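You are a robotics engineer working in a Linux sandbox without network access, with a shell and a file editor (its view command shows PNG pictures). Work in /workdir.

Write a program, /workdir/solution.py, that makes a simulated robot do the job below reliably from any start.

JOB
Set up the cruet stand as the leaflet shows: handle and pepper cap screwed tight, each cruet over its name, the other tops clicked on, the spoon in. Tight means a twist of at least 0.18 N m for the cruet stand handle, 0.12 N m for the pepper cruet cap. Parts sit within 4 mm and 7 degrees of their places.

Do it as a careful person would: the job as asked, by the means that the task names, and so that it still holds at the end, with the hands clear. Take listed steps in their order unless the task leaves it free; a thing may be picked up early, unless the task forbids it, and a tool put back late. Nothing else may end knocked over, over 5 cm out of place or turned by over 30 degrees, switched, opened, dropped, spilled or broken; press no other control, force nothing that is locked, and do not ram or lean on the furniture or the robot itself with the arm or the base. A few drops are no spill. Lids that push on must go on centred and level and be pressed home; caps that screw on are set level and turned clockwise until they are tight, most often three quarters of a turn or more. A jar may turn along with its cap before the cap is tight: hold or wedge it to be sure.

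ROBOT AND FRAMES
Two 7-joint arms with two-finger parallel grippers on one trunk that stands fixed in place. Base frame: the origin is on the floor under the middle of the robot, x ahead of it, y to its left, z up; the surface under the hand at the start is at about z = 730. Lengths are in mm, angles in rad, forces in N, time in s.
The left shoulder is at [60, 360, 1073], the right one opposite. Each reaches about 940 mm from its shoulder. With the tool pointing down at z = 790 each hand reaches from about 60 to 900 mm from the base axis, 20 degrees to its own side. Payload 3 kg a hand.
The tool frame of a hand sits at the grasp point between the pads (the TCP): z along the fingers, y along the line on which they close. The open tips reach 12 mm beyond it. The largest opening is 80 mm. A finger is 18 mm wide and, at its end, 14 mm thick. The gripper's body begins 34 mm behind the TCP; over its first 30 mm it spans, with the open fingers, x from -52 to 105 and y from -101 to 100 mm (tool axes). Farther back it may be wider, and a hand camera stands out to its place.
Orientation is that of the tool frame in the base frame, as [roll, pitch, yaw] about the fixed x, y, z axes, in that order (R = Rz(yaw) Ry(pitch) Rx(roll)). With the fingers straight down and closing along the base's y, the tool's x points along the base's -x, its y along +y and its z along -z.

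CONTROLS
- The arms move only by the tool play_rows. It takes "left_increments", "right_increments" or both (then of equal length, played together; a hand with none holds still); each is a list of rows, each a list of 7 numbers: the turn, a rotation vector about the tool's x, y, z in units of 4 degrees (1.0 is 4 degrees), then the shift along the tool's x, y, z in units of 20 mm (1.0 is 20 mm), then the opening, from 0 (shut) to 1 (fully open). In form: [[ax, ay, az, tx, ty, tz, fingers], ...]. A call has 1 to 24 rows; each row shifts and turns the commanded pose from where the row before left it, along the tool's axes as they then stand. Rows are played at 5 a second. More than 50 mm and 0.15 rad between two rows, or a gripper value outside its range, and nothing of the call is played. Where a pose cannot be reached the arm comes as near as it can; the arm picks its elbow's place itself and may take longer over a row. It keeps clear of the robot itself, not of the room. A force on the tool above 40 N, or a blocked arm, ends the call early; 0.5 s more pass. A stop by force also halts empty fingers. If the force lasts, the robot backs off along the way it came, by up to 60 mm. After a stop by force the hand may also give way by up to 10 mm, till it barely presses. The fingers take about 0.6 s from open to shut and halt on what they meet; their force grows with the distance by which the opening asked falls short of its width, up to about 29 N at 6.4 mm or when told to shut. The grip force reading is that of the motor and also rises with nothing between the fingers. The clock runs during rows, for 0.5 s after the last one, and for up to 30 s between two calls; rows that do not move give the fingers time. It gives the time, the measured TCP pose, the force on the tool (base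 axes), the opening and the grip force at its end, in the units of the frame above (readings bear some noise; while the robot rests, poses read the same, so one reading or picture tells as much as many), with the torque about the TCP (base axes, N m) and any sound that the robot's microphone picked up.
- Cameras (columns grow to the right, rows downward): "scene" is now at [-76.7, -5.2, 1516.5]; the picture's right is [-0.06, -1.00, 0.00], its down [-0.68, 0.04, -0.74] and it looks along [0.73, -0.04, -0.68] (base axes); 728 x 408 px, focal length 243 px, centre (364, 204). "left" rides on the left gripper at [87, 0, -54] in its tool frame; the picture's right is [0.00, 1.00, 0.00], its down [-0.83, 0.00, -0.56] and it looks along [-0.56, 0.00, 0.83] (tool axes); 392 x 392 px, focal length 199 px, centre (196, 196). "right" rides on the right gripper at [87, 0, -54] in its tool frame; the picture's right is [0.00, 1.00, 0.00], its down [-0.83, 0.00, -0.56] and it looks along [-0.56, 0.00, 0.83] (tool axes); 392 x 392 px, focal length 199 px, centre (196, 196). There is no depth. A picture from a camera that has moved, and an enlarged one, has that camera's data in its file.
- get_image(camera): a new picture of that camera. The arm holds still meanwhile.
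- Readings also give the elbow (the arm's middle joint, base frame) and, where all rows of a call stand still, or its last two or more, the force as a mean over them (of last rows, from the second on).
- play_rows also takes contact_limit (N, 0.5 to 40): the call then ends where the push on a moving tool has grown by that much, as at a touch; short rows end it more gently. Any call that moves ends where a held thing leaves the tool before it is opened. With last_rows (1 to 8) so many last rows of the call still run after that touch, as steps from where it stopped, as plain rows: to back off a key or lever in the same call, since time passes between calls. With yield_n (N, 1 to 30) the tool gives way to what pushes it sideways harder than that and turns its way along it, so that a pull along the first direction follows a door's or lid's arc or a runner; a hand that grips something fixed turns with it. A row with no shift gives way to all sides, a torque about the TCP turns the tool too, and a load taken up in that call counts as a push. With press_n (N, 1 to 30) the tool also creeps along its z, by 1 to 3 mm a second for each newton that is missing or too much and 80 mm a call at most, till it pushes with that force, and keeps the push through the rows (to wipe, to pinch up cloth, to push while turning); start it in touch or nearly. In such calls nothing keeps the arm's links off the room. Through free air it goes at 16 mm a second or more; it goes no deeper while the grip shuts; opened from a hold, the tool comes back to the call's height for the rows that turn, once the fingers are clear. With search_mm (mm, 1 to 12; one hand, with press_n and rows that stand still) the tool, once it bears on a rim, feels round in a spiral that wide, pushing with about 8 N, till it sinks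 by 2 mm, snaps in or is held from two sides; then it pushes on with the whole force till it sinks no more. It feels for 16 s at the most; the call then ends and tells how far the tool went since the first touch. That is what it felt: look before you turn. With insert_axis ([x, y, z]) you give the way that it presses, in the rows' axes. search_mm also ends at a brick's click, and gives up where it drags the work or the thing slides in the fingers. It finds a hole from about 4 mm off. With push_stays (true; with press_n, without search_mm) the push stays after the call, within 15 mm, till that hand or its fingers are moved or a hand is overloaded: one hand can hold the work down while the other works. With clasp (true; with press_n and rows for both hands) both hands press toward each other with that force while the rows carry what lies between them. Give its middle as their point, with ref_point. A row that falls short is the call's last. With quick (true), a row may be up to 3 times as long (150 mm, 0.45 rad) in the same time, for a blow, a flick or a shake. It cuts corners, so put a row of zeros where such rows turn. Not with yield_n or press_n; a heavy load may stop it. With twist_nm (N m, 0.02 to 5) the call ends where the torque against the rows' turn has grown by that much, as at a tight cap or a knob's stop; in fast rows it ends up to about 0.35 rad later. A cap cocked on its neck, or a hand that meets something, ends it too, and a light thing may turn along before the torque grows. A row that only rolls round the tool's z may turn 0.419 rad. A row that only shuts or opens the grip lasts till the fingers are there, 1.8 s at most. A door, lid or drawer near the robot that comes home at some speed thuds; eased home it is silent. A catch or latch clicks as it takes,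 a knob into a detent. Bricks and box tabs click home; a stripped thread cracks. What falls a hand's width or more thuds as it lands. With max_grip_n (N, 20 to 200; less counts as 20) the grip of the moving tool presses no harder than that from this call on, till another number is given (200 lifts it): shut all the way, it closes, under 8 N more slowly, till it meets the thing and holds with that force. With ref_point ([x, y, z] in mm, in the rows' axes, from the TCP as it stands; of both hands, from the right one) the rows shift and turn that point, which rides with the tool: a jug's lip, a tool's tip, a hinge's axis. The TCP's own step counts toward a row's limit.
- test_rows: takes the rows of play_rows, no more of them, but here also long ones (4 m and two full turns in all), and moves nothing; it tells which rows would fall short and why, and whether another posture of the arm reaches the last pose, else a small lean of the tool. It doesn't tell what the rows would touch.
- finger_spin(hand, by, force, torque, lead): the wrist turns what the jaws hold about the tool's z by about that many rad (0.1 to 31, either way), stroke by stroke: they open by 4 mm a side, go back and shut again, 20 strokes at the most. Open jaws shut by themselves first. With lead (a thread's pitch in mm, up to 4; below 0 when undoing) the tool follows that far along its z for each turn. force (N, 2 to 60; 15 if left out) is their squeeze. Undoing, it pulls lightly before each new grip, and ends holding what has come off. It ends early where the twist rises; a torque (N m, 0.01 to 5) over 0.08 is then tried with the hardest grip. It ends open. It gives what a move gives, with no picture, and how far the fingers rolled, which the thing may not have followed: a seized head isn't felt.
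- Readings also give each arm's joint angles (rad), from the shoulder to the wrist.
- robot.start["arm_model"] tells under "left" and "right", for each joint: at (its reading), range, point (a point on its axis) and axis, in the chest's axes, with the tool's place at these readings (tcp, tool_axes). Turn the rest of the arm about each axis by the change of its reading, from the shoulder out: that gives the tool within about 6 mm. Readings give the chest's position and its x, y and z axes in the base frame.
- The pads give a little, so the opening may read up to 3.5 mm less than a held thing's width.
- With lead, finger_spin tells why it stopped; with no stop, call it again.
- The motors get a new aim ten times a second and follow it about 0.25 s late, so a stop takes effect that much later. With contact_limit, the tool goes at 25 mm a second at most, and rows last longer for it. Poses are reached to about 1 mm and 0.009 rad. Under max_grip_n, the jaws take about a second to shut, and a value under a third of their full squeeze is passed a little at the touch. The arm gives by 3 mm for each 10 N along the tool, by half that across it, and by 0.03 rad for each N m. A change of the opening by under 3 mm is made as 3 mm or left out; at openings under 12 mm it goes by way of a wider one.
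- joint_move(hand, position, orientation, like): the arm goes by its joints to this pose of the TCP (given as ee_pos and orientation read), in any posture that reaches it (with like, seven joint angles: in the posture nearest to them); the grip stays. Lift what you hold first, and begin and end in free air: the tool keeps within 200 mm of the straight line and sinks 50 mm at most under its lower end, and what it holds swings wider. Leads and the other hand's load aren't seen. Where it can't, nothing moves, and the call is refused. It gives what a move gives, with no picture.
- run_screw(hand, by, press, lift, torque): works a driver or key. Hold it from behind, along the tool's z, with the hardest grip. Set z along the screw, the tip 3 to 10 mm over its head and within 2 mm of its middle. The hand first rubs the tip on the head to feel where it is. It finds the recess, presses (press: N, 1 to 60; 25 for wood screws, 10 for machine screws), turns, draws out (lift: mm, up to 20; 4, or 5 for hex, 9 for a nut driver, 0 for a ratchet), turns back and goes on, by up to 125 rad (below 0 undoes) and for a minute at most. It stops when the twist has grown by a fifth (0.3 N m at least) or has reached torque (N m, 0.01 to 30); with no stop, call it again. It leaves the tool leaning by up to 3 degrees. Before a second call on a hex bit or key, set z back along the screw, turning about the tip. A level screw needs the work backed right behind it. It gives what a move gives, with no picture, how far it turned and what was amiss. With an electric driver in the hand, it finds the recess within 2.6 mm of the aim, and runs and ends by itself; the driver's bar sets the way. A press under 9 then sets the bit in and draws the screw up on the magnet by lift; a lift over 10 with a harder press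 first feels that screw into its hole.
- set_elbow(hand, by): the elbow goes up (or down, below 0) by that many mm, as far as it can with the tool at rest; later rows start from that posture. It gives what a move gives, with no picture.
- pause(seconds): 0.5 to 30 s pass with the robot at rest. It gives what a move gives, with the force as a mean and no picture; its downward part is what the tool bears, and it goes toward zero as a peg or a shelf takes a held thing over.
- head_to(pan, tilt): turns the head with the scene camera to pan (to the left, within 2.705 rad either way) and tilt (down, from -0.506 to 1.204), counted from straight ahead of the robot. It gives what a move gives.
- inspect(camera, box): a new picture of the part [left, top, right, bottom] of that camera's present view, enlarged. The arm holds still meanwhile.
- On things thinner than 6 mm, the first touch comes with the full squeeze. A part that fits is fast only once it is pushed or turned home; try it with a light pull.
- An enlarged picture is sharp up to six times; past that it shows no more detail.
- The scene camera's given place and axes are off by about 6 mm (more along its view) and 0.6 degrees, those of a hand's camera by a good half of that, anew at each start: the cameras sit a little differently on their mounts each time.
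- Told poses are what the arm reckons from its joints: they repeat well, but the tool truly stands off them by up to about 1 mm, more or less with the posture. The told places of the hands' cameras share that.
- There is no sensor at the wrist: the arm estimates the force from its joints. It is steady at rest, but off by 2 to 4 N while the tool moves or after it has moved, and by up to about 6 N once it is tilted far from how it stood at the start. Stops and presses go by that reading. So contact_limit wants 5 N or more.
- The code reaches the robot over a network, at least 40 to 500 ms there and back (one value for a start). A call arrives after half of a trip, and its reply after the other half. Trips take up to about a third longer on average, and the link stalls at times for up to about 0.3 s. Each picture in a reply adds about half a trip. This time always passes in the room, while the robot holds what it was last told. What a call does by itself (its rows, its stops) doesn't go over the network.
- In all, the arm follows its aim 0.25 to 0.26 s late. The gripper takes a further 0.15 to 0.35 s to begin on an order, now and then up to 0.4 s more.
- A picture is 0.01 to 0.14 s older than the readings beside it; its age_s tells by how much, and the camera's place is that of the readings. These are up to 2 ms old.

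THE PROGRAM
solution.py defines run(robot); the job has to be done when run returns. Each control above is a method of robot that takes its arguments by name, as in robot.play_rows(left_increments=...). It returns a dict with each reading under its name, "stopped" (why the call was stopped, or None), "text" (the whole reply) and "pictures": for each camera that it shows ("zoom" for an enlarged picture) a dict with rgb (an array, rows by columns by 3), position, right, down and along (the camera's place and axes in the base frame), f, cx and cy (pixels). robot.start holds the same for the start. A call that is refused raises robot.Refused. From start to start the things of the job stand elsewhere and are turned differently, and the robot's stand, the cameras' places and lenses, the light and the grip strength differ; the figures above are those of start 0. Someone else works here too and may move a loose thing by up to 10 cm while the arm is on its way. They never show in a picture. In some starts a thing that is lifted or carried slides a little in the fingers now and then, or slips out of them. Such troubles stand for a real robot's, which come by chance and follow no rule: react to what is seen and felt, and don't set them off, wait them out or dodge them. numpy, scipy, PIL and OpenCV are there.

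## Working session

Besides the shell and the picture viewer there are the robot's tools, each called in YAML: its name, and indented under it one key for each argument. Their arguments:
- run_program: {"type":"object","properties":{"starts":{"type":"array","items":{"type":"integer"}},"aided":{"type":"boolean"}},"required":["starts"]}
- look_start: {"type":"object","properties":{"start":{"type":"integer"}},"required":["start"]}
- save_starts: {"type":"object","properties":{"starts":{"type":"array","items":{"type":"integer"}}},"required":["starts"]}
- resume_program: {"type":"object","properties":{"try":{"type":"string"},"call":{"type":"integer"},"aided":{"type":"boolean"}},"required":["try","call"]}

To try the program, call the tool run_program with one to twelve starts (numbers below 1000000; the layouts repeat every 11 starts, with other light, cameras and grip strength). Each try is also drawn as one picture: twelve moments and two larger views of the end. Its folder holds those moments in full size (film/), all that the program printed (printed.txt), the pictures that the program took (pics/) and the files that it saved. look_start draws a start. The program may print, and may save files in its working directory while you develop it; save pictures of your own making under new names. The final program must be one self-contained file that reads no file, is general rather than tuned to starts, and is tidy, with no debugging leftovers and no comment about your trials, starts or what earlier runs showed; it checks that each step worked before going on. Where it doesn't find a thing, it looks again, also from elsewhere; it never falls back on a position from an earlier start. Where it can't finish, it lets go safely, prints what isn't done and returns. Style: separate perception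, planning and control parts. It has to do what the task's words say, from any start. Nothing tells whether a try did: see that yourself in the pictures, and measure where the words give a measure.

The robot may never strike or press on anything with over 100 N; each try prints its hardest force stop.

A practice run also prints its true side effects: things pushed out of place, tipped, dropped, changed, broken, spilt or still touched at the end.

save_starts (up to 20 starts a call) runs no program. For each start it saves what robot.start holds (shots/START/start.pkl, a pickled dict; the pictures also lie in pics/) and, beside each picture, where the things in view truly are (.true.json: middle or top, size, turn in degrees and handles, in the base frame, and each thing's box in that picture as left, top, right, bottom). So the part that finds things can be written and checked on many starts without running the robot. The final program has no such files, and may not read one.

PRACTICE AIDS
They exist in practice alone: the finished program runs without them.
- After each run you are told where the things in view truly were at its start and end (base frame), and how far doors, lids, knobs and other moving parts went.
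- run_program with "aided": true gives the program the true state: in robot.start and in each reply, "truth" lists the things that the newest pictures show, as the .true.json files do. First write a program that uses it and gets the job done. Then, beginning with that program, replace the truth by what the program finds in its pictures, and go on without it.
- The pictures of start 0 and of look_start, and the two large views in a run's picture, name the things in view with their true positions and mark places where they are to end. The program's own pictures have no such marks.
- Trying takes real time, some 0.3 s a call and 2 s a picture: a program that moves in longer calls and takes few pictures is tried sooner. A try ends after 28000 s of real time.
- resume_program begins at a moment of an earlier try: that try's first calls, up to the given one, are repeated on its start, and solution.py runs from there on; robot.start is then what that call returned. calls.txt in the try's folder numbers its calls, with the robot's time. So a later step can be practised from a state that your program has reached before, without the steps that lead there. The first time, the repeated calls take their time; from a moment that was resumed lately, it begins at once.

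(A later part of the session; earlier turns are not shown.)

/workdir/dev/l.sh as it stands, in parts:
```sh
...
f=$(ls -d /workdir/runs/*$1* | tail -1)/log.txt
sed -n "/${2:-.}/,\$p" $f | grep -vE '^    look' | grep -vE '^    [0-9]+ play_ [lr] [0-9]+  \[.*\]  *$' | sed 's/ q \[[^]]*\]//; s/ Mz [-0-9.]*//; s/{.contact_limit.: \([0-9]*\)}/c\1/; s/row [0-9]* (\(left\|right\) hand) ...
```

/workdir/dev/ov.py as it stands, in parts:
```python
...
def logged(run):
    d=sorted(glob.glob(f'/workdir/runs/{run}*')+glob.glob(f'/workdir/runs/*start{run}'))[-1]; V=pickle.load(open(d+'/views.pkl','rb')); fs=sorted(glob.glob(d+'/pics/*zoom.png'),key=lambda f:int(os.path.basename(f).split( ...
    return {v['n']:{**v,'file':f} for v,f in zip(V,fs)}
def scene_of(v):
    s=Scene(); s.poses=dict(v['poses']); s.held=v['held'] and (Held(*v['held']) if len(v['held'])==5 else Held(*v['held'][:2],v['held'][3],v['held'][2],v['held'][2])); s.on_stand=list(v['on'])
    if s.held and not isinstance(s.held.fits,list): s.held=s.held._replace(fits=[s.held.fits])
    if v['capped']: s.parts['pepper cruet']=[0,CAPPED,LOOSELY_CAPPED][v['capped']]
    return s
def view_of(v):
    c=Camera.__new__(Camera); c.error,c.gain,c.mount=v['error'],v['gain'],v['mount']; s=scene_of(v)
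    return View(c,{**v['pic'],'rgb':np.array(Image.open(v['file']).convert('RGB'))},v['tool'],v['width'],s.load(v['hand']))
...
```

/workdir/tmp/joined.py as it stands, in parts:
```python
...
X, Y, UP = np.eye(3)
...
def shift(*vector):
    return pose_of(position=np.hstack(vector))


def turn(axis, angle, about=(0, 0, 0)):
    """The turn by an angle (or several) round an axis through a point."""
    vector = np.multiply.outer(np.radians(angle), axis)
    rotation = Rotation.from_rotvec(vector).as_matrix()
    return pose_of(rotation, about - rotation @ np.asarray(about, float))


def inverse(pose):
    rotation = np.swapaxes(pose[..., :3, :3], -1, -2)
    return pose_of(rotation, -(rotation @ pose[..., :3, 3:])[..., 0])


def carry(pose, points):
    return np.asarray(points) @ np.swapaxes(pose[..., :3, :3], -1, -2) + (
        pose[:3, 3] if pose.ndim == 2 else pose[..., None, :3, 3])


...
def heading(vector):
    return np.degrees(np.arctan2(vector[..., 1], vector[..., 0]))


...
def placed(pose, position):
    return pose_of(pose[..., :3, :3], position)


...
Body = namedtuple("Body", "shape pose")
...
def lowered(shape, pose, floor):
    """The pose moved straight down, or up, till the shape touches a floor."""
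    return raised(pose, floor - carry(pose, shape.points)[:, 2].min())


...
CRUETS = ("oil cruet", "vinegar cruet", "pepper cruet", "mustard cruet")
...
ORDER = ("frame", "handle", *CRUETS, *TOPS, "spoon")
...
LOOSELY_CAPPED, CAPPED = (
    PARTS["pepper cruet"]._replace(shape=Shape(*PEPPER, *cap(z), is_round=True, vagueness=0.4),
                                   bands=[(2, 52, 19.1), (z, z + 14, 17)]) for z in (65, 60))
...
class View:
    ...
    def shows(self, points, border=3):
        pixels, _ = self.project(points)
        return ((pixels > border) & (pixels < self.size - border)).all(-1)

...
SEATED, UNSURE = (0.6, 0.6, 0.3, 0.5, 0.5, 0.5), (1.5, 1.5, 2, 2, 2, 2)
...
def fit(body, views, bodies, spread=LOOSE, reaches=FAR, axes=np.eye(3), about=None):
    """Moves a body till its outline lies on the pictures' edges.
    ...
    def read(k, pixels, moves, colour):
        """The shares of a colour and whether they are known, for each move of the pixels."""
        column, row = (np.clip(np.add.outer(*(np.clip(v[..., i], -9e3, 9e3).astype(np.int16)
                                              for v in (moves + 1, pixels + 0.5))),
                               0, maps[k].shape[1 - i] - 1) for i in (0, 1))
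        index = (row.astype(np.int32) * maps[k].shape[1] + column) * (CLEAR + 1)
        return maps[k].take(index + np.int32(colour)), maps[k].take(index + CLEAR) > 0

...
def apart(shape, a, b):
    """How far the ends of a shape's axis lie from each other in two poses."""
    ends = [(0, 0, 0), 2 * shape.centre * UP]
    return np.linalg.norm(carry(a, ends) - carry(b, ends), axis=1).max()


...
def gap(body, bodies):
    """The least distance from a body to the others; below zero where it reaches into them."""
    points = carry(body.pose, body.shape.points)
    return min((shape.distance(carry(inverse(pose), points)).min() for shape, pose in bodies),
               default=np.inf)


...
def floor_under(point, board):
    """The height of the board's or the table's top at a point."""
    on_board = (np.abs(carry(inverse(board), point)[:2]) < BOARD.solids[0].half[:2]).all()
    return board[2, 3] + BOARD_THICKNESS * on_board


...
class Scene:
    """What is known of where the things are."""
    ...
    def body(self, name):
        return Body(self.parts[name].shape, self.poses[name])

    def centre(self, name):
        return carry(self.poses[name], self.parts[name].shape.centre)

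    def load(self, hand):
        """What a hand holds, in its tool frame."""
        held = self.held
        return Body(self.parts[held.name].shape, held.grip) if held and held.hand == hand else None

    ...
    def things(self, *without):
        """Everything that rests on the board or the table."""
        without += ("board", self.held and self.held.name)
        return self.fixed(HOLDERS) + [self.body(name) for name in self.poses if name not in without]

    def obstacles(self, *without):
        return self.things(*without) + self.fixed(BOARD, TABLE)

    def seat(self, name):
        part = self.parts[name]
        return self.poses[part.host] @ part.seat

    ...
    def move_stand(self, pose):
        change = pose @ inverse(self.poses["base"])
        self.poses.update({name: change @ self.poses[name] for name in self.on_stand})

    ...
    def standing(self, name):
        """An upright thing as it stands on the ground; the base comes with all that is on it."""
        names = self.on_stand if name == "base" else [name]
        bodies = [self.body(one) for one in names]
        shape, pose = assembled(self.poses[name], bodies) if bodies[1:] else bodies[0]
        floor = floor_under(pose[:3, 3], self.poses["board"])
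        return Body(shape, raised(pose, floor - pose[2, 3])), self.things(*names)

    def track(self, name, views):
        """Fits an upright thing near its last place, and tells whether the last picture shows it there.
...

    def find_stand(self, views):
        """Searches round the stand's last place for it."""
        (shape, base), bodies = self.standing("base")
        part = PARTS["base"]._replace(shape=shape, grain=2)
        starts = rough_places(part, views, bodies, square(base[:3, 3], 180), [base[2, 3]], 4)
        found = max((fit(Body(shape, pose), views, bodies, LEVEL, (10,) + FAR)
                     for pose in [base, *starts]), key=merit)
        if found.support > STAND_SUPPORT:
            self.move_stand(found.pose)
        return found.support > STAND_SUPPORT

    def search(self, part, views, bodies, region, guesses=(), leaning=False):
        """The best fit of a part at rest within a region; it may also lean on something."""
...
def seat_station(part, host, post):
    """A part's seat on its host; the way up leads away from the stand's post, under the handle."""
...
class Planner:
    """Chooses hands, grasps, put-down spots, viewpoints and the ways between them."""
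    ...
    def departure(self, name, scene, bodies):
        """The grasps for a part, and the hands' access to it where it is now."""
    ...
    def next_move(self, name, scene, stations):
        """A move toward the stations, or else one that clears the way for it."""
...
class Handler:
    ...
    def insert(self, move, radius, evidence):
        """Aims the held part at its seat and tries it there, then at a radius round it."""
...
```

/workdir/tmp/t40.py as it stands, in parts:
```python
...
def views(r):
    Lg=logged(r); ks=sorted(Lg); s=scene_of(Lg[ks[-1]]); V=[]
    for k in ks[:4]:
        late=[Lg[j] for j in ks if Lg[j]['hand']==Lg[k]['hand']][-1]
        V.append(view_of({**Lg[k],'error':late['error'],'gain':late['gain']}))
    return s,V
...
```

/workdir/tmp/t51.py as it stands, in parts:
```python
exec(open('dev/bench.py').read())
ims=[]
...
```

```bash
cd /workdir && export OMP_NUM_THREADS=1 OPENBLAS_NUM_THREADS=1 && cat > dev/drops.py <<'EOF'
# drops.py seed count [names] : plans for random landing poses of each part at its turn
import sys; sys.path.insert(0,'dev'); from lib import *
g=load(); globals().update(g)
import re
RUNS=sorted(glob.glob('runs/039_*')+glob.glob('runs/037_*')+glob.glob('runs/041_*'))
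def stage(run,name):
    goal='set the cap on' if name=='pepper cap' else 'mount the '+name
    n=[int(re.search(r'call (\d+)',l)[1]) for l in open(run+'/log.txt') if l.startswith('===== '+goal+' ')][0]
    st=pickle.load(open(f'{run}/state{n}.pkl','rb')); s=Scene(); vars(s).update(st['scene'])
    if st['capped']: s.parts['pepper cruet']=[0,CAPPED,LOOSELY_CAPPED][st['capped']]
    return s,st['start']
def case(seed,name):
    rng=np.random.default_rng(seed); run=RUNS[rng.integers(len(RUNS))]; s,start=stage(run,name); part=s.parts[name]
    base=s.centre('base'); old=s.centre(name)
    if name=='pepper cap': base=s.centre('pepper cruet')
    for _ in range(500):
        at=base+(old-base)*rng.choice([0,0,rng.random()])+rng.normal(0,75,3)
        tilt=rng.choice(part.tilts) if name not in CRUETS else rng.choice([0,90,90,90])
        if 'stopper' in name and rng.random()<.7: tilt=part.tilts[0]
        R=turn(UP,rng.uniform(0,360))@turn(X,tilt); p=placed(R,at-carry(R,part.shape.centre))
        p=lowered(part.shape,p,floor_under(at,s.poses['board']))
        if at[0]>560 and gap(Body(part.shape,p),s.obstacles(name))>-0.2: break
    s.poses[name]=p
    return s,start,tilt
KNOWN={}
def solve(s,start,name):
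    P=Planner(start); P.known_grasps=KNOWN; part=s.parts[name]; done=[]
    for k in range(8):
        st=[seat_station(part,s.poses[part.host],s.centre('base'))]
        m=P.next_move(name,s,st)
        if not m:
            if not hasattr(P,'nudging') : return False,done
            m=P.nudging(name,s)
            if not m: return False,done
            s.poses[m.name]=m.station.pose; done.append('push '+m.name); continue
        if m.station is st[0]: return True,done
        done.append(m.name); s.poses[m.name]=lowered(s.parts[m.name].shape,m.station.pose,s.poses['board'][2,3]+12)
    return False,done
if sys.argv[0].endswith('drops.py'):
    names=sys.argv[3].split(',') if sys.argv[3:] else [*ORDER,'pepper cap']
    for seed in range(int(sys.argv[1]),int(sys.argv[1])+int(sys.argv[2])):
        for name in names:
            s,start,tilt=case(seed,name); c=s.centre(name); rel=c-s.centre('base'); az=heading(s.poses[name][:3,2]); t=time.time()
            ok,done=solve(s,start,name)
            print('OK  ' if ok else 'FAIL',seed,name,'|',c.round(),rel[:2].round(),'tilt',tilt,'az %.0f'%az,done,'%.0fs'%(time.time()-t),flush=True)
EOF
(timeout 560 python dev/drops.py 0 40 > tmp/dr0.txt 2>&1 &  timeout 560 python dev/drops.py 100 40 > tmp/dr1.txt 2>&1; wait); cat tmp/dr0.txt tmp/dr1.txt | awk '{print $1}' | sort | uniq -c; grep -h FAIL tmp/dr?.txt | sort -k3
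```

```text
     39 FAIL
    135 OK
FAIL 105 frame | [894.  35. 753.] [149.  -4.] tilt 0 az 0 [] 1s
FAIL 101 handle | [639.  78. 749.] [-106.   38.] tilt 92 az 79 [] 0s
FAIL 2 handle | [678.  53. 750.] [-67.  63.] tilt 92 az -129 [] 0s
FAIL 106 handle | [678. -58. 750.] [-67. -97.] tilt 92 az 163 [] 1s
FAIL 5 handle | [801. 163. 750.] [ 56. 123.] tilt 92 az -6 [] 0s
FAIL 6 handle | [849. -28. 750.] [104. -68.] tilt 92 az -177 [] 0s
FAIL 103 handle | [875. 153. 750.] [129. 114.] tilt 92 az 75 [] 1s
FAIL 105 handle | [894.  36. 750.] [149.  -4.] tilt 92 az -16 [] 1s
FAIL 101 mustard cruet | [713. -85. 760.] [ -31. -124.] tilt 90 az 145 [] 5s
FAIL 103 mustard cruet | [795. -54. 762.] [ 49. -90.] tilt 90 az 14 [] 3s
FAIL 105 mustard cruet | [867.  82. 761.] [120.  42.] tilt 90 az -18 [] 3s
FAIL 3 mustard cruet | [890. -31. 761.] [145. -20.] tilt 90 az 45 [] 2s
FAIL 4 mustard cruet | [944. 131. 750.] [196. 217.] tilt 90 az -161 [] 1s
FAIL 4 mustard lid | [ 841. -114.  751.] [ 95. -26.] tilt 0 az 0 [] 6s
FAIL 101 mustard lid | [780. 139. 760.] [ 36. 101.] tilt 90 az -2 [] 3s
FAIL 105 mustard lid | [894.  36. 750.] [149.  -4.] tilt 0 az 0 [] 3s
FAIL 106 mustard lid | [941. -60. 739.] [196. -97.] tilt 180 az -125 [] 2s
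FAIL 3 oil cruet | [890. -30. 762.] [145. -20.] tilt 90 az 45 [] 2s
FAIL 105 oil cruet | [895.  36. 761.] [149.  -4.] tilt 90 az -132 [] 3s
FAIL 0 oil stopper | [634.  90. 752.] [-91.  -0.] tilt 82 az 72 [] 11s
FAIL 3 oil stopper | [823. -81. 753.] [ 77. -72.] tilt 82 az -155 [] 14s
FAIL 5 pepper cap | [ 700. -158.  756.] [ -46. -199.] tilt 0 az 0 [] 7s
FAIL 100 pepper cap | [ 857. -116.  760.] [110. -29.] tilt 90 az -166 [] 7s
FAIL 105 pepper cap | [1000.  389.  743.] [255. 349.] tilt 0 az 0 [] 3s
FAIL 4 pepper cap | [936. -73. 744.] [189.  13.] tilt 0 az 0 [] 7s
FAIL 101 pepper cruet | [780. 138. 761.] [ 36. 101.] tilt 90 az -2 [] 6s
FAIL 105 pepper cruet | [866.  82. 761.] [120.  42.] tilt 90 az -18 [] 4s
FAIL 3 pepper cruet | [889. -29. 762.] [145. -20.] tilt 90 az 45 [] 3s
FAIL 4 spoon | [626. -68. 752.] [-121.   18.] tilt 95 az 82 [] 1s
FAIL 5 spoon | [802. 164. 752.] [ 56. 123.] tilt 95 az -6 [] 2s
FAIL 6 spoon | [847. -27. 752.] [104. -68.] tilt 95 az -177 [] 2s
FAIL 105 spoon | [895.  36. 752.] [149.  -4.] tilt 95 az -16 [] 2s
FAIL 104 vinegar cruet | [ 805. -160.  762.] [ 57. -73.] tilt 90 az -163 [] 8s
FAIL 0 vinegar cruet | [679. 173. 761.] [-45.  81.] tilt 90 az -141 [] 6s
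FAIL 3 vinegar cruet | [891. -30. 762.] [145. -20.] tilt 90 az 45 [] 3s
FAIL 104 vinegar stopper | [704.  -7. 753.] [-44.  79.] tilt 91 az 59 [] 9s
FAIL 3 vinegar stopper | [823. -81. 753.] [ 77. -72.] tilt 91 az -155 [] 9s
FAIL 4 vinegar stopper | [875.  22. 753.] [127. 108.] tilt 91 az -27 [] 4s
FAIL 105 vinegar stopper | [895.  36. 753.] [149.  -4.] tilt 91 az 105 [] 2s
```

```bash
cd /workdir && for d in runs/03[3-9]* runs/04*; do [ -f $d/log.txt ] && grep -H -B3 "left the tool" $d/log.txt | grep -E "left the tool|insert|put_down|refit_held" | cut -c1-210 | sed 's/F \[.*q \[[^]]*\]//; s/runs\///; s/\/log.txt//'; done; ls -d runs/03[3-9]* runs/04* | wc -l; cat runs/*/printed.txt | grep "While" | sed 's/While trying to [^:]*: //; s/left\|right//' | sort | uniq -c | sort -rn | head -30
```

```text
035_start114:    174 play_ r 4  [ 815.1 -261.5  795. ] az13 l10 r180  row 4 (right hand): the held thing left the tool 
036_start119:    929 play_ r 4  [638.2   5.4 845.7] az-60 l60 r180  row 4 (right hand): the held thing left the tool 
036_start120-   refit_held handle s0.56 seen 331 err [ 0.6 -1.  -0.1] t93/93 y-89/-89@0 in tool [-49.7  -0.2   8.1] lean 90.7
036_start120-insert handle right [ 790.1 -328.6  789. ] az1 l2 r0 -> [736.7 -15.6 860.3] az35 l91 r180 [566s]
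036_start120:    328 play_ r 18  [ 751.3 -328.6  845.7] az1 l3 r0  row 4 (right hand): the held thing left the tool 
037_start124:    657 play_ l 4  [653.5 325.2 853.6] az35 l50 r180  row 4 (left hand): the held thing left the tool 
037_start127:    548 play_ r 4  [633.7 -48.7 845.3] az-40 l0 r0  row 4 (right hand): the held thing left the tool 
037_start127:    549 play_ r 15 {'contact_limit': 6} [633.8 -48.6 845.3] az-40 l0 r0  row 1 (right hand): the held thing left the tool 
039_start134:    175 play_ r 4  [ 781.6 -240.1  795.8] az-53 l10 r180  row 4 (right hand): the held thing left the tool 
041_start133:    183 play_ r 4  [873.5  -8.1 844.7] az15 l50 r180  row 4 (right hand): the held thing left the tool 
041_start133-   refit_held vinegar cruet s0.54 seen 90 err [ 0.1 -1.1  2.7] t0/1 y-16/123@0 in tool [-65.7   0.6  47.2] lean 59.9
041_start133-insert vinegar cruet left [746.6 248.7 823.5] az14 l60 r180 -> [722.4 -14.7 837.5] az0 l60 r180 [1016s]
041_start133:    656 play_ l 14  [730.1 145.7 879.3] az10 l60 r180  row 6 (left hand): the held thing left the tool 
30
      8 the  arm found no way by its joints.
      7 the  hand lost what it held.
      6 the pepper cruet is no longer where it was.
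      6 the  hand fell short: out of reach.
      5 no way was found to handle the handle.
      4 the oil stopper is no longer where it was.
      4 the base is no longer where it was.
      4 no way was found to handle the mustard cruet.
      3 there is nothing under the oil cruet.
      3 the oil cruet is no longer where it was.
      2 the vinegar stopper is no longer where it was.
      2 the stand was not found.
      2 the mustard lid did not get there.
      2 the  grip is 0 mm wide instead of 34.
      1 there is nothing under the mustard lid.
      1 there is nothing under the handle.
      1 the oil stopper would not go on.
      1 the oil stopper lies otherwise than it seemed.
      1 the oil cruet would not go on.
      1 the mustard cruet is no longer where it was.
      1 the handle is no longer where it was.
      1 the handle did not get tight.
      1 the base was not found.
      1 the  grip is 26 mm wide instead of 38.
      1 the  grip is 18 mm wide instead of 23.
      1 the  grip is 0 mm wide instead of 27.
      1 the  grip is 0 mm wide instead of 21.
      1 the  arm found no way.
      1 a part has  its place.
```

```bash
cd /workdir && export OMP_NUM_THREADS=1 OPENBLAS_NUM_THREADS=1 && cat > tmp/why.py <<'EOF'
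import sys; sys.argv=['x']; exec(open('dev/drops.py').read())
for l in sorted([l for f in glob.glob('tmp/dr?.txt') for l in open(f) if l.startswith('FAIL')],key=lambda l:l.split(None,2)[2]):
    seed=int(l.split()[1]); name=l.split('|')[0].split(None,2)[2].strip()
    s,start,tilt=case(seed,name); P=Planner(start); P.known_grasps=KNOWN
    def count(ign=()):
        gr,src=P.departure(name,s,s.obstacles(name,*ign)); return sum(int(np.isfinite(a.cost).sum()) for h,a in src.items())
    loose=[n for n in s.loose() if n!=name]
    print(l[5:].split('[]')[0],'| now',count(),'noloose',count(loose),'nostand',count(loose+s.on_stand),'noleaf',count(loose+s.on_stand+['leaflet']),'gapstand %.0f'%gap(s.body(name),[s.body(n) for n in s.on_stand]),flush=True)
EOF
python tmp/why.py
```

```text
105 frame | [894.  35. 753.] [149.  -4.] tilt 0 az 0  | now 0 noloose 0 nostand 0 noleaf 0 gapstand 16
101 handle | [639.  78. 749.] [-106.   38.] tilt 92 az 79  | now 0 noloose 0 nostand 132 noleaf 132 gapstand 22
2 handle | [678.  53. 750.] [-67.  63.] tilt 92 az -129  | now 0 noloose 0 nostand 136 noleaf 136 gapstand -0
106 handle | [678. -58. 750.] [-67. -97.] tilt 92 az 163  | now 0 noloose 0 nostand 130 noleaf 130 gapstand 26
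5 handle | [801. 163. 750.] [ 56. 123.] tilt 92 az -6  | now 0 noloose 0 nostand 57 noleaf 57 gapstand 41
6 handle | [849. -28. 750.] [104. -68.] tilt 92 az -177  | now 0 noloose 0 nostand 1 noleaf 1 gapstand 2
103 handle | [875. 153. 750.] [129. 114.] tilt 92 az 75  | now 0 noloose 0 nostand 0 noleaf 0 gapstand 45
105 handle | [894.  36. 750.] [149.  -4.] tilt 92 az -16  | now 0 noloose 0 nostand 14 noleaf 14 gapstand 14
101 mustard cruet | [713. -85. 760.] [ -31. -124.] tilt 90 az 145  | now 0 noloose 0 nostand 126 noleaf 126 gapstand 25
103 mustard cruet | [795. -54. 762.] [ 49. -90.] tilt 90 az 14  | now 0 noloose 0 nostand 122 noleaf 122 gapstand 7
105 mustard cruet | [867.  82. 761.] [120.  42.] tilt 90 az -18  | now 0 noloose 0 nostand 31 noleaf 31 gapstand 16
3 mustard cruet | [890. -31. 761.] [145. -20.] tilt 90 az 45  | now 0 noloose 0 nostand 1 noleaf 1 gapstand 37
4 mustard cruet | [944. 131. 750.] [196. 217.] tilt 90 az -161  | now 0 noloose 0 nostand 0 noleaf 0 gapstand 177
4 mustard lid | [ 841. -114.  751.] [ 95. -26.] tilt 0 az 0  | now 0 noloose 0 nostand 322 noleaf 322 gapstand 4
101 mustard lid | [780. 139. 760.] [ 36. 101.] tilt 90 az -2  | now 0 noloose 0 nostand 293 noleaf 293 gapstand 13
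105 mustard lid | [894.  36. 750.] [149.  -4.] tilt 0 az 0  | now 0 noloose 0 nostand 0 noleaf 0 gapstand 52
106 mustard lid | [941. -60. 739.] [196. -97.] tilt 180 az -125  | now 0 noloose 0 nostand 0 noleaf 0 gapstand 122
3 oil cruet | [890. -30. 762.] [145. -20.] tilt 90 az 45  | now 0 noloose 0 nostand 5 noleaf 5 gapstand 32
105 oil cruet | [895.  36. 761.] [149.  -4.] tilt 90 az -132  | now 0 noloose 0 nostand 0 noleaf 0 gapstand 40
0 oil stopper | [634.  90. 752.] [-91.  -0.] tilt 82 az 72  | now 0 noloose 0 nostand 329 noleaf 329 gapstand 4
3 oil stopper | [823. -81. 753.] [ 77. -72.] tilt 82 az -155  | now 0 noloose 0 nostand 94 noleaf 94 gapstand 13
5 pepper cap | [ 700. -158.  756.] [ -46. -199.] tilt 0 az 0  | now 0 noloose 233 nostand 233 noleaf 233 gapstand 109
100 pepper cap | [ 857. -116.  760.] [110. -29.] tilt 90 az -166  | now 0 noloose 0 nostand 41 noleaf 41 gapstand 22
105 pepper cap | [1000.  389.  743.] [255. 349.] tilt 0 az 0  | now 0 noloose 0 nostand 0 noleaf 0 gapstand 337
4 pepper cap | [936. -73. 744.] [189.  13.] tilt 0 az 0  | now 0 noloose 0 nostand 0 noleaf 0 gapstand 94
101 pepper cruet | [780. 138. 761.] [ 36. 101.] tilt 90 az -2  | now 0 noloose 0 nostand 196 noleaf 196 gapstand 9
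105 pepper cruet | [866.  82. 761.] [120.  42.] tilt 90 az -18  | now 0 noloose 0 nostand 45 noleaf 45 gapstand 9
3 pepper cruet | [889. -29. 762.] [145. -20.] tilt 90 az 45  | now 0 noloose 0 nostand 5 noleaf 5 gapstand 32
4 spoon | [626. -68. 752.] [-121.   18.] tilt 95 az 82  | now 0 noloose 0 nostand 438 noleaf 438 gapstand 36
5 spoon | [802. 164. 752.] [ 56. 123.] tilt 95 az -6  | now 0 noloose 0 nostand 168 noleaf 168 gapstand 47
6 spoon | [847. -27. 752.] [104. -68.] tilt 95 az -177  | now 0 noloose 0 nostand 22 noleaf 22 gapstand 19
105 spoon | [895.  36. 752.] [149.  -4.] tilt 95 az -16  | now 0 noloose 0 nostand 22 noleaf 22 gapstand 39
104 vinegar cruet | [ 805. -160.  762.] [ 57. -73.] tilt 90 az -163  | now 0 noloose 0 nostand 151 noleaf 151 gapstand 2
0 vinegar cruet | [679. 173. 761.] [-45.  81.] tilt 90 az -141  | now 0 noloose 0 nostand 339 noleaf 339 gapstand 3
3 vinegar cruet | [891. -30. 762.] [145. -20.] tilt 90 az 45  | now 0 noloose 0 nostand 5 noleaf 5 gapstand 32
104 vinegar stopper | [704.  -7. 753.] [-44.  79.] tilt 91 az 59  | now 0 noloose 0 nostand 304 noleaf 304 gapstand 3
3 vinegar stopper | [823. -81. 753.] [ 77. -72.] tilt 91 az -155  | now 0 noloose 0 nostand 61 noleaf 61 gapstand 16
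4 vinegar stopper | [875.  22. 753.] [127. 108.] tilt 91 az -27  | now 0 noloose 0 nostand 11 noleaf 11 gapstand 76
105 vinegar stopper | [895.  36. 753.] [149.  -4.] tilt 91 az 105  | now 0 noloose 0 nostand 0 noleaf 0 gapstand 59
```

```bash
cd /workdir && cat > solution.py <<'EOF'
def run(robot):
    s = robot.start
    print({k: v for k, v in s.items() if k.startswith("right_")})
    robot.get_image(camera="right")
    r = robot.pause(seconds=1)
    print({k: v for k, v in r.items() if k.startswith("right_")})
EOF
```

```text
(no output)
```

resume_program:
  try: "040_start133"
  call: 278
  aided: true

```text
start 133: the program ran to its end; ended at 552 s after 2 calls; force stops 0; side effects: cr handle is still touched; picture: runs/042_start133/film.png
truly, at the start (base frame, mm): cruet stand base middle [758.0, 14.0, 782.0], turned -87.0 degrees; cruet ring frame middle [876.0, -281.0, 752.0], turned -63.0 degrees; oil cruet middle [683.0, 438.0, 747.0], turned 9.0 degrees; vinegar cruet middle [754.0, 251.0, 784.0], turned 121.0 degrees; pepper cruet middle [878.0, -8.0, 777.0], turned -109.0 degrees; mustard cruet middle [886.0, 91.0, 774.0], turned 139.0 degrees; mustard spoon middle [766.0, -240.0, 751.0], turned -153.0 degrees; cruet stand handle middle [805.0, -170.0, 749.0], turned -13.0 degrees; oil stopper middle [630.0, 352.0, 752.0], turned 63.0 degrees; vinegar stopper middle [700.0, 136.0, 752.0], turned 90.0 degrees; pepper cruet cap middle [660.0, -314.0, 755.0], turned 96.0 degrees; mustard cruet lid middle [638.0, -153.0, 750.0], turned 84.0 degrees; green baize board middle [758.0, 14.0, 758.0], turned -87.0 degrees
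truly, at the end (base frame, mm): cruet stand base middle [758.0, 14.0, 782.0], turned -87.0 degrees; cruet ring frame middle [758.0, 15.0, 797.0], turned -87.0 degrees; oil cruet middle [683.0, 438.0, 747.0], turned 9.0 degrees; vinegar cruet middle [754.0, 251.0, 784.0], turned 121.0 degrees; pepper cruet middle [669.0, -231.0, 777.0], turned -158.0 degrees; mustard cruet middle [886.0, 91.0, 774.0], turned 139.0 degrees; mustard spoon middle [766.0, -240.0, 751.0], turned -153.0 degrees; cruet stand handle middle [580.0, 15.0, 1109.0], turned 135.0 degrees; oil stopper middle [630.0, 352.0, 752.0], turned 63.0 degrees; vinegar stopper middle [700.0, 136.0, 752.0], turned 88.0 degrees; pepper cruet cap middle [660.0, -314.0, 755.0], turned 96.0 degrees; mustard cruet lid middle [638.0, -153.0, 750.0], turned 84.0 degrees; green baize board middle [758.0, 14.0, 758.0], turned -87.0 degrees
{'right_ee_pos': [570.5, 9.1, 1100.1], 'right_orientation': [-3.138, 1.044, -2.477], 'right_ft_force': [1.1, 1.2, 1.9], 'right_mean force': [1.11, 1.15, 1.88], 'right_moment': [-0.12, 0.09, -0.04], 'right_gripper_width': 8.6, 'right_finger_force': 38.2, 'right_joint angles': [1.389, 0.113, -0.682, 2.004, 2.491, -0.009, -2.405], 'right_elbow': [128.9, -271.0, 1379.9]}
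{'right_ee_pos': [570.4, 9.2, 1100.1], 'right_orientation': [-3.138, 1.044, -2.477], 'right_ft_force': [1.2, 1.2, 1.8], 'right_mean force': [1.11, 1.2, 1.87], 'right_moment': [-0.12, 0.1, -0.04], 'right_gripper_width': 8.6, 'right_finger_force': 37.8, 'right_joint angles': [1.389, 0.113, -0.682, 2.004, 2.491, -0.009, -2.405], 'right_elbow': [128.9, -271.0, 1379.9]}
```

```bash
cd /workdir && cp /tmp/final_v1.py solution.py; ls runs/042_start133/pics
```

```text
322_right.json
322_right.png
```

View /workdir/runs/042_start133/film.png

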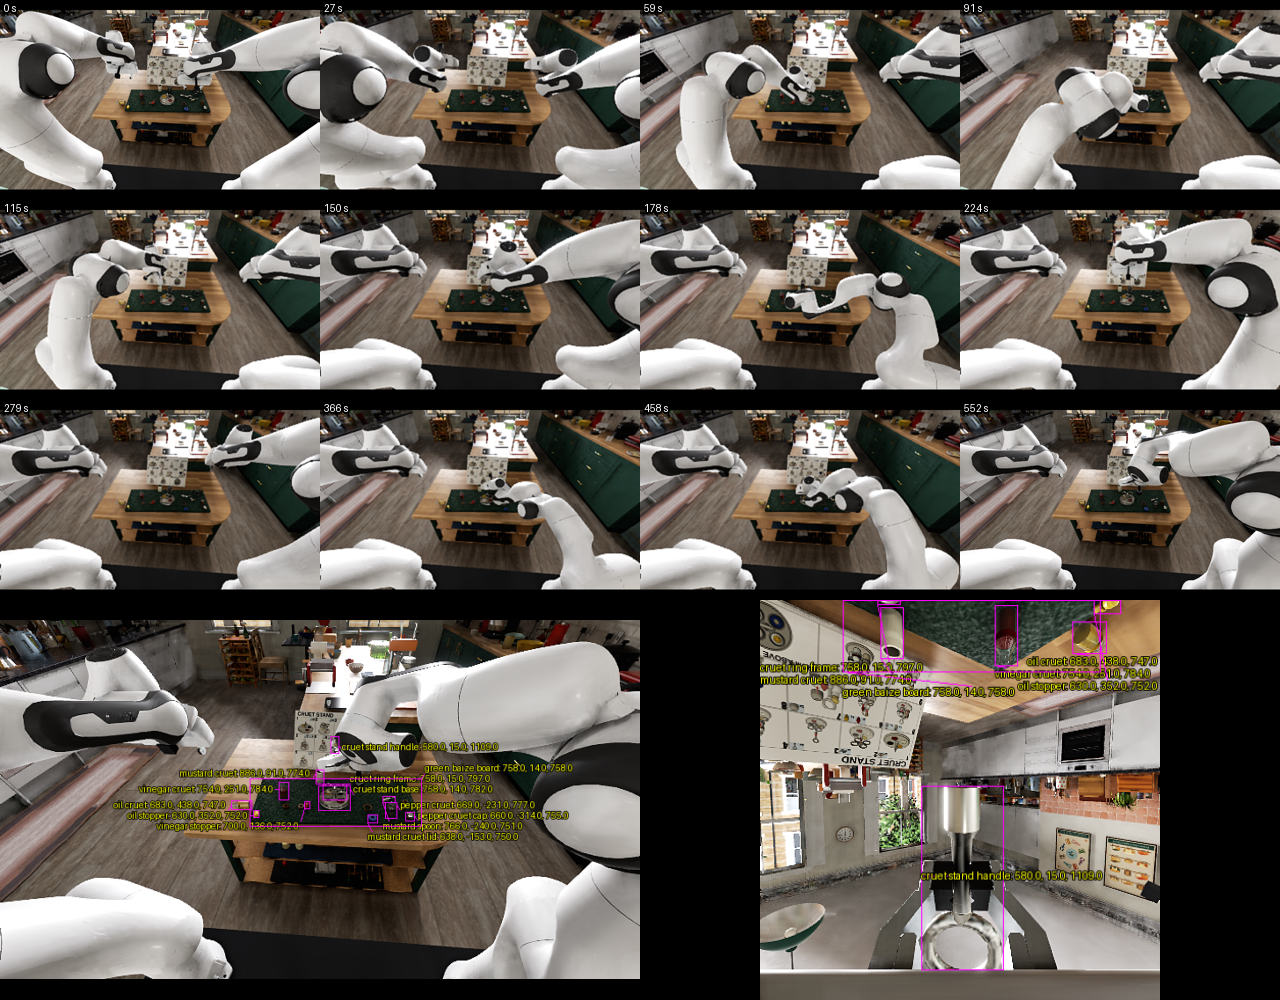

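```bash
cd /workdir && cat > solution.py <<'EOF'
def run(robot):
    s = robot.start
    print(s["text"][:1200])
    print([(t["name"], t["centre"]) for t in s.get("truth", []) if "handle" in t["name"]])
EOF
```

```text
(no output)
```

resume_program:
  try: "040_start133"
  call: 280
  aided: true

```text
start 133: the program ran to its end; ended at 553 s after 0 calls; force stops 0; side effects: cr handle is still touched; picture: runs/043_start133/film.png
truly, at the start (base frame, mm): cruet stand base middle [758.0, 14.0, 782.0], turned -87.0 degrees; cruet ring frame middle [876.0, -281.0, 752.0], turned -63.0 degrees; oil cruet middle [683.0, 438.0, 747.0], turned 9.0 degrees; vinegar cruet middle [754.0, 251.0, 784.0], turned 121.0 degrees; pepper cruet middle [878.0, -8.0, 777.0], turned -109.0 degrees; mustard cruet middle [886.0, 91.0, 774.0], turned 139.0 degrees; mustard spoon middle [766.0, -240.0, 751.0], turned -153.0 degrees; cruet stand handle middle [805.0, -170.0, 749.0], turned -13.0 degrees; oil stopper middle [630.0, 352.0, 752.0], turned 63.0 degrees; vinegar stopper middle [700.0, 136.0, 752.0], turned 90.0 degrees; pepper cruet cap middle [660.0, -314.0, 755.0], turned 96.0 degrees; mustard cruet lid middle [638.0, -153.0, 750.0], turned 84.0 degrees; green baize board middle [758.0, 14.0, 758.0], turned -87.0 degrees
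truly, at the end (base frame, mm): cruet stand base middle [758.0, 14.0, 782.0], turned -87.0 degrees; cruet ring frame middle [758.0, 15.0, 797.0], turned -87.0 degrees; oil cruet middle [683.0, 438.0, 747.0], turned 9.0 degrees; vinegar cruet middle [754.0, 251.0, 784.0], turned 121.0 degrees; mustard cruet middle [886.0, 91.0, 774.0], turned 139.0 degrees; cruet stand handle middle [759.0, 16.0, 927.0], turned 135.0 degrees; oil stopper middle [630.0, 352.0, 752.0], turned 63.0 degrees; vinegar stopper middle [700.0, 136.0, 752.0], turned 88.0 degrees; green baize board middle [758.0, 14.0, 758.0], turned -87.0 degrees; cruet stand leaflet middle [1088.0, 33.0, 863.0], turned -94.0 degrees
clock: 552.9
left_ee_pos: [500.0, 449.9, 1150.0]
left_orientation: [-3.138, -0.351, -0.002]
left_ft_force: [-1.4, 0.7, -1.6]
left_moment: [-0.08, -0.12, 0.06]
left_gripper_width: 80.1
left_finger_force: 0.0
left_joint angles: [0.237, -0.583, -0.41, 2.494, -0.232, 0.85, -3.17]
left_elbow: [-39.9, 418.0, 1377.9]
right_ee_pos: [749.2, 9.9, 918.4]
right_orientation: [3.138, 1.052, -2.482]
right_ft_force: [0.6, 0.8, 1.5]
right_moment: [-0.11, 0.05, 0.01]
right_gripper_width: 8.6
right_finger_force: 37.6
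right_joint angles: [1.004, 0.827, -0.583, 1.567, 2.356, 0.384, -2.058]
right_elbow: [248.0, -148.9, 1236.0]
right joints allow a turn about the tool's z of: [5.236, -2.443]
chest position: [0.2, 0.0, 1073.0]
chest axes: [[1.0, 0.0, 0.0], [0.0, 1.0, 0.0], [0.0, 0.0, 1.0]]
head pan, tilt: [0.07, 0.754]
[('cruet stand handle', [759.0, 16.0, 927.0])]
```

```bash
cd /workdir && cp /tmp/final_v1.py solution.py
```

```text
(no output)
```

```bash
cd /workdir && export OMP_NUM_THREADS=1 OPENBLAS_NUM_THREADS=1 && cat > tmp/why2.py <<'EOF'
import sys; half=int(sys.argv[1]); sys.argv=['x']; exec(open('dev/drops.py').read())
for l in sorted([l for f in glob.glob('tmp/dr?.txt') for l in open(f) if l.startswith('FAIL')],key=lambda l:l.split(None,2)[2])[half::2]:
    seed=int(l.split()[1]); name=l.split('|')[0].split(None,2)[2].strip()
    s,start,tilt=case(seed,name); P=Planner(start); P.known_grasps=KNOWN
    loose=[n for n in s.loose() if n!=name]
    def count(ign=()):
        gr,src=P.departure(name,s,s.obstacles(name,*ign)); return sum(int(np.isfinite(a.cost).sum()) for h,a in src.items())
    (shape,base),things=s.standing('base'); home=s.poses['base']; out=[]
    g0=min(gap(Body(shape,base),things),3)
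    for az in range(0,360,45):
        d=turn(UP,az)[:3,0]; best=0
        for L in range(15,121,15):
            p=shift(L*d)@base
            if gap(Body(shape,p),things)<g0-0.5 or abs(carry(inverse(s.poses['board']),p[:3,3])[0])>85: break
            best=L
        if best:
            s.move_stand(shift(best*d)@home); out.append('%d/%d:%d,%d'%(az,best,count(),count(loose))); s.move_stand(home)
    print(l[5:].split('tilt')[0],' '.join(o for o in out if not o.endswith(':0,0')),flush=True)
EOF
(timeout 560 python tmp/why2.py 0 > tmp/w0.txt 2>&1 & timeout 560 python tmp/why2.py 1 > tmp/w1.txt 2>&1; wait); sort -k2 tmp/w0.txt tmp/w1.txt
```

```text
105 frame | [894.  35. 753.] [149.  -4.]  
101 handle | [639.  78. 749.] [-106.   38.]  0/75:132,132 45/45:18,18 90/45:26,26 270/75:32,32 315/90:132,132
2 handle | [678.  53. 750.] [-67.  63.]  0/75:0,6 270/75:1,134 315/105:1,136
106 handle | [678. -58. 750.] [-67. -97.]  0/75:80,88 45/120:122,130 90/75:122,130 135/75:28,28 315/90:46,48
5 handle | [801. 163. 750.] [ 56. 123.]  0/75:14,16 135/75:9,9 180/75:28,28 225/75:55,57 270/60:55,57 315/90:55,57
6 handle | [849. -28. 750.] [104. -68.]  135/30:1,1 180/75:1,1 225/75:1,1
103 handle | [875. 153. 750.] [129. 114.]  
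105 handle | [894.  36. 750.] [149.  -4.]  135/30:1,1 180/30:4,4 225/75:13,13
101 mustard cruet | [713. -85. 760.] [ -31. -124.]  0/75:8,8 45/60:88,88 90/45:78,78 135/75:84,84 180/75:39,39 225/30:2,2 315/90:8,8
103 mustard cruet | [795. -54. 762.] [ 49. -90.]  45/105:101,101 90/75:97,97 135/75:42,42 180/30:2,2
105 mustard cruet | [867.  82. 761.] [120.  42.]  180/30:4,4 225/75:18,18 270/75:4,4
3 mustard cruet | [890. -31. 761.] [145. -20.]  135/75:1,1
4 mustard cruet | [944. 131. 750.] [196. 217.]  
4 mustard lid | [ 841. -114.  751.] [ 95. -26.]  90/75:57,57 135/75:94,94 180/75:50,50
101 mustard lid | [780. 139. 760.] [ 36. 101.]  0/75:16,16 135/75:18,18 180/75:104,104 225/60:101,101 270/60:188,188 315/90:212,212
105 mustard lid | [894.  36. 750.] [149.  -4.]  
106 mustard lid | [941. -60. 739.] [196. -97.]  
3 oil cruet | [890. -30. 762.] [145. -20.]  135/75:3,5 180/45:2,2
105 oil cruet | [895.  36. 761.] [149.  -4.]  
0 oil stopper | [634.  90. 752.] [-91.  -0.]  0/75:242,242 270/60:2,2 315/90:107,107
3 oil stopper | [823. -81. 753.] [ 77. -72.]  135/60:6,6 180/75:47,47 225/75:2,2
5 pepper cap | [ 700. -158.  756.] [ -46. -199.]  0/75:0,233 45/105:0,233 90/75:0,233 135/75:0,233 180/75:0,227 225/75:0,117 270/75:0,70 315/90:0,184
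100 pepper cap | [ 857. -116.  760.] [110. -29.]  90/15:1,1 135/30:4,4 180/75:4,4
105 pepper cap | [1000.  389.  743.] [255. 349.]  
4 pepper cap | [936. -73. 744.] [189.  13.]  
101 pepper cruet | [780. 138. 761.] [ 36. 101.]  0/75:39,65 135/15:0,4 180/75:7,113 225/60:8,90 270/60:16,126 315/90:39,155
105 pepper cruet | [866.  82. 761.] [120.  42.]  135/30:1,1 180/30:8,8 225/75:31,31 270/75:8,8 315/90:4,4
3 pepper cruet | [889. -29. 762.] [145. -20.]  135/75:5,5 180/75:2,2
4 spoon | [626. -68. 752.] [-121.   18.]  0/75:438,438 45/105:436,436 90/75:222,222 135/45:9,9 225/75:7,7 270/60:23,23 315/90:438,438
5 spoon | [802. 164. 752.] [ 56. 123.]  0/75:13,13 135/75:26,26 180/75:95,95 225/75:168,168 270/75:168,168 315/90:168,168
6 spoon | [847. -27. 752.] [104. -68.]  135/75:10,10 180/75:2,2
105 spoon | [895.  36. 752.] [149.  -4.]  225/75:3,3
104 vinegar cruet | [ 805. -160.  762.] [ 57. -73.]  45/30:8,8 90/15:6,6 135/30:38,38 180/75:65,65
0 vinegar cruet | [679. 173. 761.] [-45.  81.]  0/75:192,222 225/60:65,75 270/60:143,173 315/90:247,277
3 vinegar cruet | [891. -30. 762.] [145. -20.]  135/60:2,4 180/45:2,2
104 vinegar stopper | [704.  -7. 753.] [-44.  79.]  0/75:20,20 225/75:78,78 270/75:233,233 315/90:196,196
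3 vinegar stopper | [823. -81. 753.] [ 77. -72.]  45/105:23,23 90/75:10,10 135/75:30,30 180/75:27,27 225/75:1,1
4 vinegar stopper | [875.  22. 753.] [127. 108.]  180/75:11,11 225/75:11,11 270/75:11,11 315/90:11,11
105 vinegar stopper | [895.  36. 753.] [149.  -4.]  
```

```bash
cd /workdir && export OMP_NUM_THREADS=1 OPENBLAS_NUM_THREADS=1 && cat > tmp/seats.py <<'EOF'
import sys; half=int(sys.argv[1]); exec(open('dev/bench.py').read())
for d in sorted(glob.glob('runs/03[5679]_*')+glob.glob('runs/041*'))[half::2]:
    run=d[5:]
    if not os.path.exists(d+'/views.pkl'): continue
    Lg=logged(run); ks=sorted(Lg); cur=None; pairs=[]
    for l in open(d+'/log.txt'):
        if l.startswith(('find_stand','study ')): cur=[l[0]]
        elif l.startswith('survey'): cur=None
        elif cur and l.startswith('    look'):
            cur.append(int(l.split()[1]))
            if len(cur)==3: pairs.append(cur); cur=None
    for kind,a,b in pairs:
        s=scene_of(Lg[b])
        if s.held or 'base' not in s.poses or 'board' not in s.poses or len(s.poses)<10: continue
        V=[view_of(Lg[k]) for k in (a,b)]
        if not all(v.shows(s.centre('base'),25) for v in V): continue
        if not s.track('base',V): continue
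        on=list(s.on_stand)
        for name in ORDER:
            if s.parts[name].host not in on: continue
            if name in on and name!=on[-1]: continue
            if name not in on and name!=ORDER[len(on)-1]: continue
            f=fit(Body(s.parts[name].shape,s.seat(name)),V,s.things(name),UNSURE)
            print(name.replace(' ','_'),'full' if name in on else 'empty',kind,'%.2f %.1f'%(f.support,apart(s.parts[name].shape,f.pose,s.seat(name))),run,a,flush=True)
EOF
(timeout 500 python tmp/seats.py 0 > tmp/w0.txt 2>&1 & timeout 500 python tmp/seats.py 1 > tmp/w1.txt 2>&1; wait); cat tmp/w0.txt tmp/w1.txt | sort -k1,2 -k4,4n | awk '{k=$1" "$2; a[k]=a[k]" "$4"("int($5+.5)")"} END{for(k in a) print k":"a[k]}' | sort
```

```text
frame empty: 0.13(2) 0.13(2) 0.14(2) 0.14(2) 0.14(3) 0.14(1) 0.14(2) 0.15(0) 0.15(1) 0.15(2) 0.15(3) 0.16(2) 0.16(3) 0.17(2)
frame full: 0.42(1) 0.42(1) 0.43(1) 0.44(1) 0.44(1) 0.47(1) 0.48(1) 0.49(1) 0.49(1) 0.49(1) 0.51(0) 0.54(0)
handle empty: 0.24(3) 0.25(3) 0.27(1) 0.28(3) 0.29(3) 0.29(2) 0.31(1) 0.32(1) 0.32(2) 0.32(3) 0.37(2) 0.38(2)
handle full: 0.28(1) 0.31(1) 0.31(1) 0.31(2) 0.32(1) 0.32(2) 0.32(2) 0.32(1) 0.33(1) 0.33(2) 0.33(2) 0.33(2) 0.33(2) 0.34(1) 0.35(1) 0.36(1) 0.38(1) 0.40(2) 0.40(2) 0.41(1) 0.41(2) 0.41(2) 0.42(1) 0.42(1) 0.42(2) 0.42(2) 0.44(2) 0.45(2) 0.49(1)
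mustard_cruet empty: 0.19(1) 0.23(1) 0.29(2) 0.30(2)
mustard_cruet full: 0.57(1) 0.57(1) 0.58(1) 0.64(1) 0.65(1) 0.65(1)
mustard_lid empty: 0.13(0) 0.19(0) 0.19(0) 0.19(0) 0.19(0) 0.19(0) 0.19(0) 0.19(0) 0.19(1) 0.19(1) 0.20(1) 0.20(0) 0.20(0) 0.20(0) 0.20(0) 0.20(0) 0.20(0) 0.20(0) 0.20(1) 0.20(1) 0.20(1) 0.21(1) 0.22(0) 0.22(1) 0.23(1)
mustard_lid full: 0.74(0) 0.74(1) 0.75(1) 0.76(1)
oil_cruet empty: 0.19(2) 0.21(2) 0.21(2) 0.22(2) 0.22(2) 0.23(2) 0.23(2) 0.23(2) 0.23(2) 0.23(2) 0.28(2) 0.29(1) 0.29(2) 0.30(2) 0.30(2) 0.30(2) 0.31(1) 0.32(2) 0.32(2) 0.33(2) 0.35(3) 0.36(3) 0.36(4) 0.39(3) 0.39(4) 0.40(3) 0.40(3) 0.40(3) 0.41(4)
oil_cruet full: 0.39(2) 0.45(1) 0.51(1) 0.51(1)
oil_stopper empty: 0.00(0) 0.00(0) 0.00(0) 0.20(1) 0.21(1) 0.21(2)
oil_stopper full: 0.00(0) 0.00(0) 0.00(0) 0.00(0) 0.00(0) 0.00(0) 0.00(0) 0.58(0) 0.63(1) 0.66(1) 0.66(1) 0.67(1) 0.67(1) 0.68(1) 0.68(1) 0.69(0) 0.70(0) 0.71(1) 0.76(0) 0.78(0)
pepper_cruet empty: 0.19(2) 0.20(1) 0.21(1) 0.22(0) 0.22(1) 0.23(1) 0.23(1) 0.24(1) 0.24(1) 0.24(1) 0.25(0) 0.25(1) 0.26(2) 0.28(1) 0.28(2) 0.28(2)
pepper_cruet full: 0.32(1) 0.38(2) 0.38(3) 0.44(1)
spoon empty: 0.10(0) 0.13(1) 0.17(0) 0.17(1)
spoon full: 0.72(1) 0.74(1) 0.74(1) 0.74(1) 0.76(1) 0.76(1) 0.76(1) 0.76(1) 0.77(0) 0.77(1) 0.77(1) 0.77(1) 0.77(1) 0.77(1) 0.77(1) 0.77(1) 0.78(0) 0.78(1) 0.78(1) 0.79(1) 0.79(1) 0.79(1)
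vinegar_cruet empty: 0.33(2) 0.38(2) 0.39(1) 0.44(2)
vinegar_cruet full: 0.44(1) 0.44(1) 0.44(1) 0.44(1) 0.44(2) 0.46(1) 0.46(2) 0.47(1) 0.47(1) 0.47(1) 0.47(2) 0.47(2) 0.47(2) 0.48(1) 0.48(2) 0.49(2)
vinegar_stopper empty: 0.00(0) 0.21(3) 0.22(3) 0.23(3) 0.23(3) 0.23(4) 0.24(0) 0.25(3) 0.26(1) 0.27(3) 0.28(1) 0.28(2) 0.29(2) 0.29(1) 0.29(2) 0.33(0) 0.33(1) 0.34(1) 0.34(1) 0.36(2)
vinegar_stopper full: 0.52(1) 0.57(1) 0.57(1) 0.57(1) 0.60(1) 0.64(1) 0.65(1) 0.65(1) 0.65(1) 0.65(1) 0.65(1) 0.66(0) 0.66(0) 0.66(0) 0.66(0) 0.66(1) 0.66(1) 0.66(1) 0.67(0) 0.67(0) 0.67(1) 0.67(1) 0.67(1) 0.67(1) 0.67(1)
```

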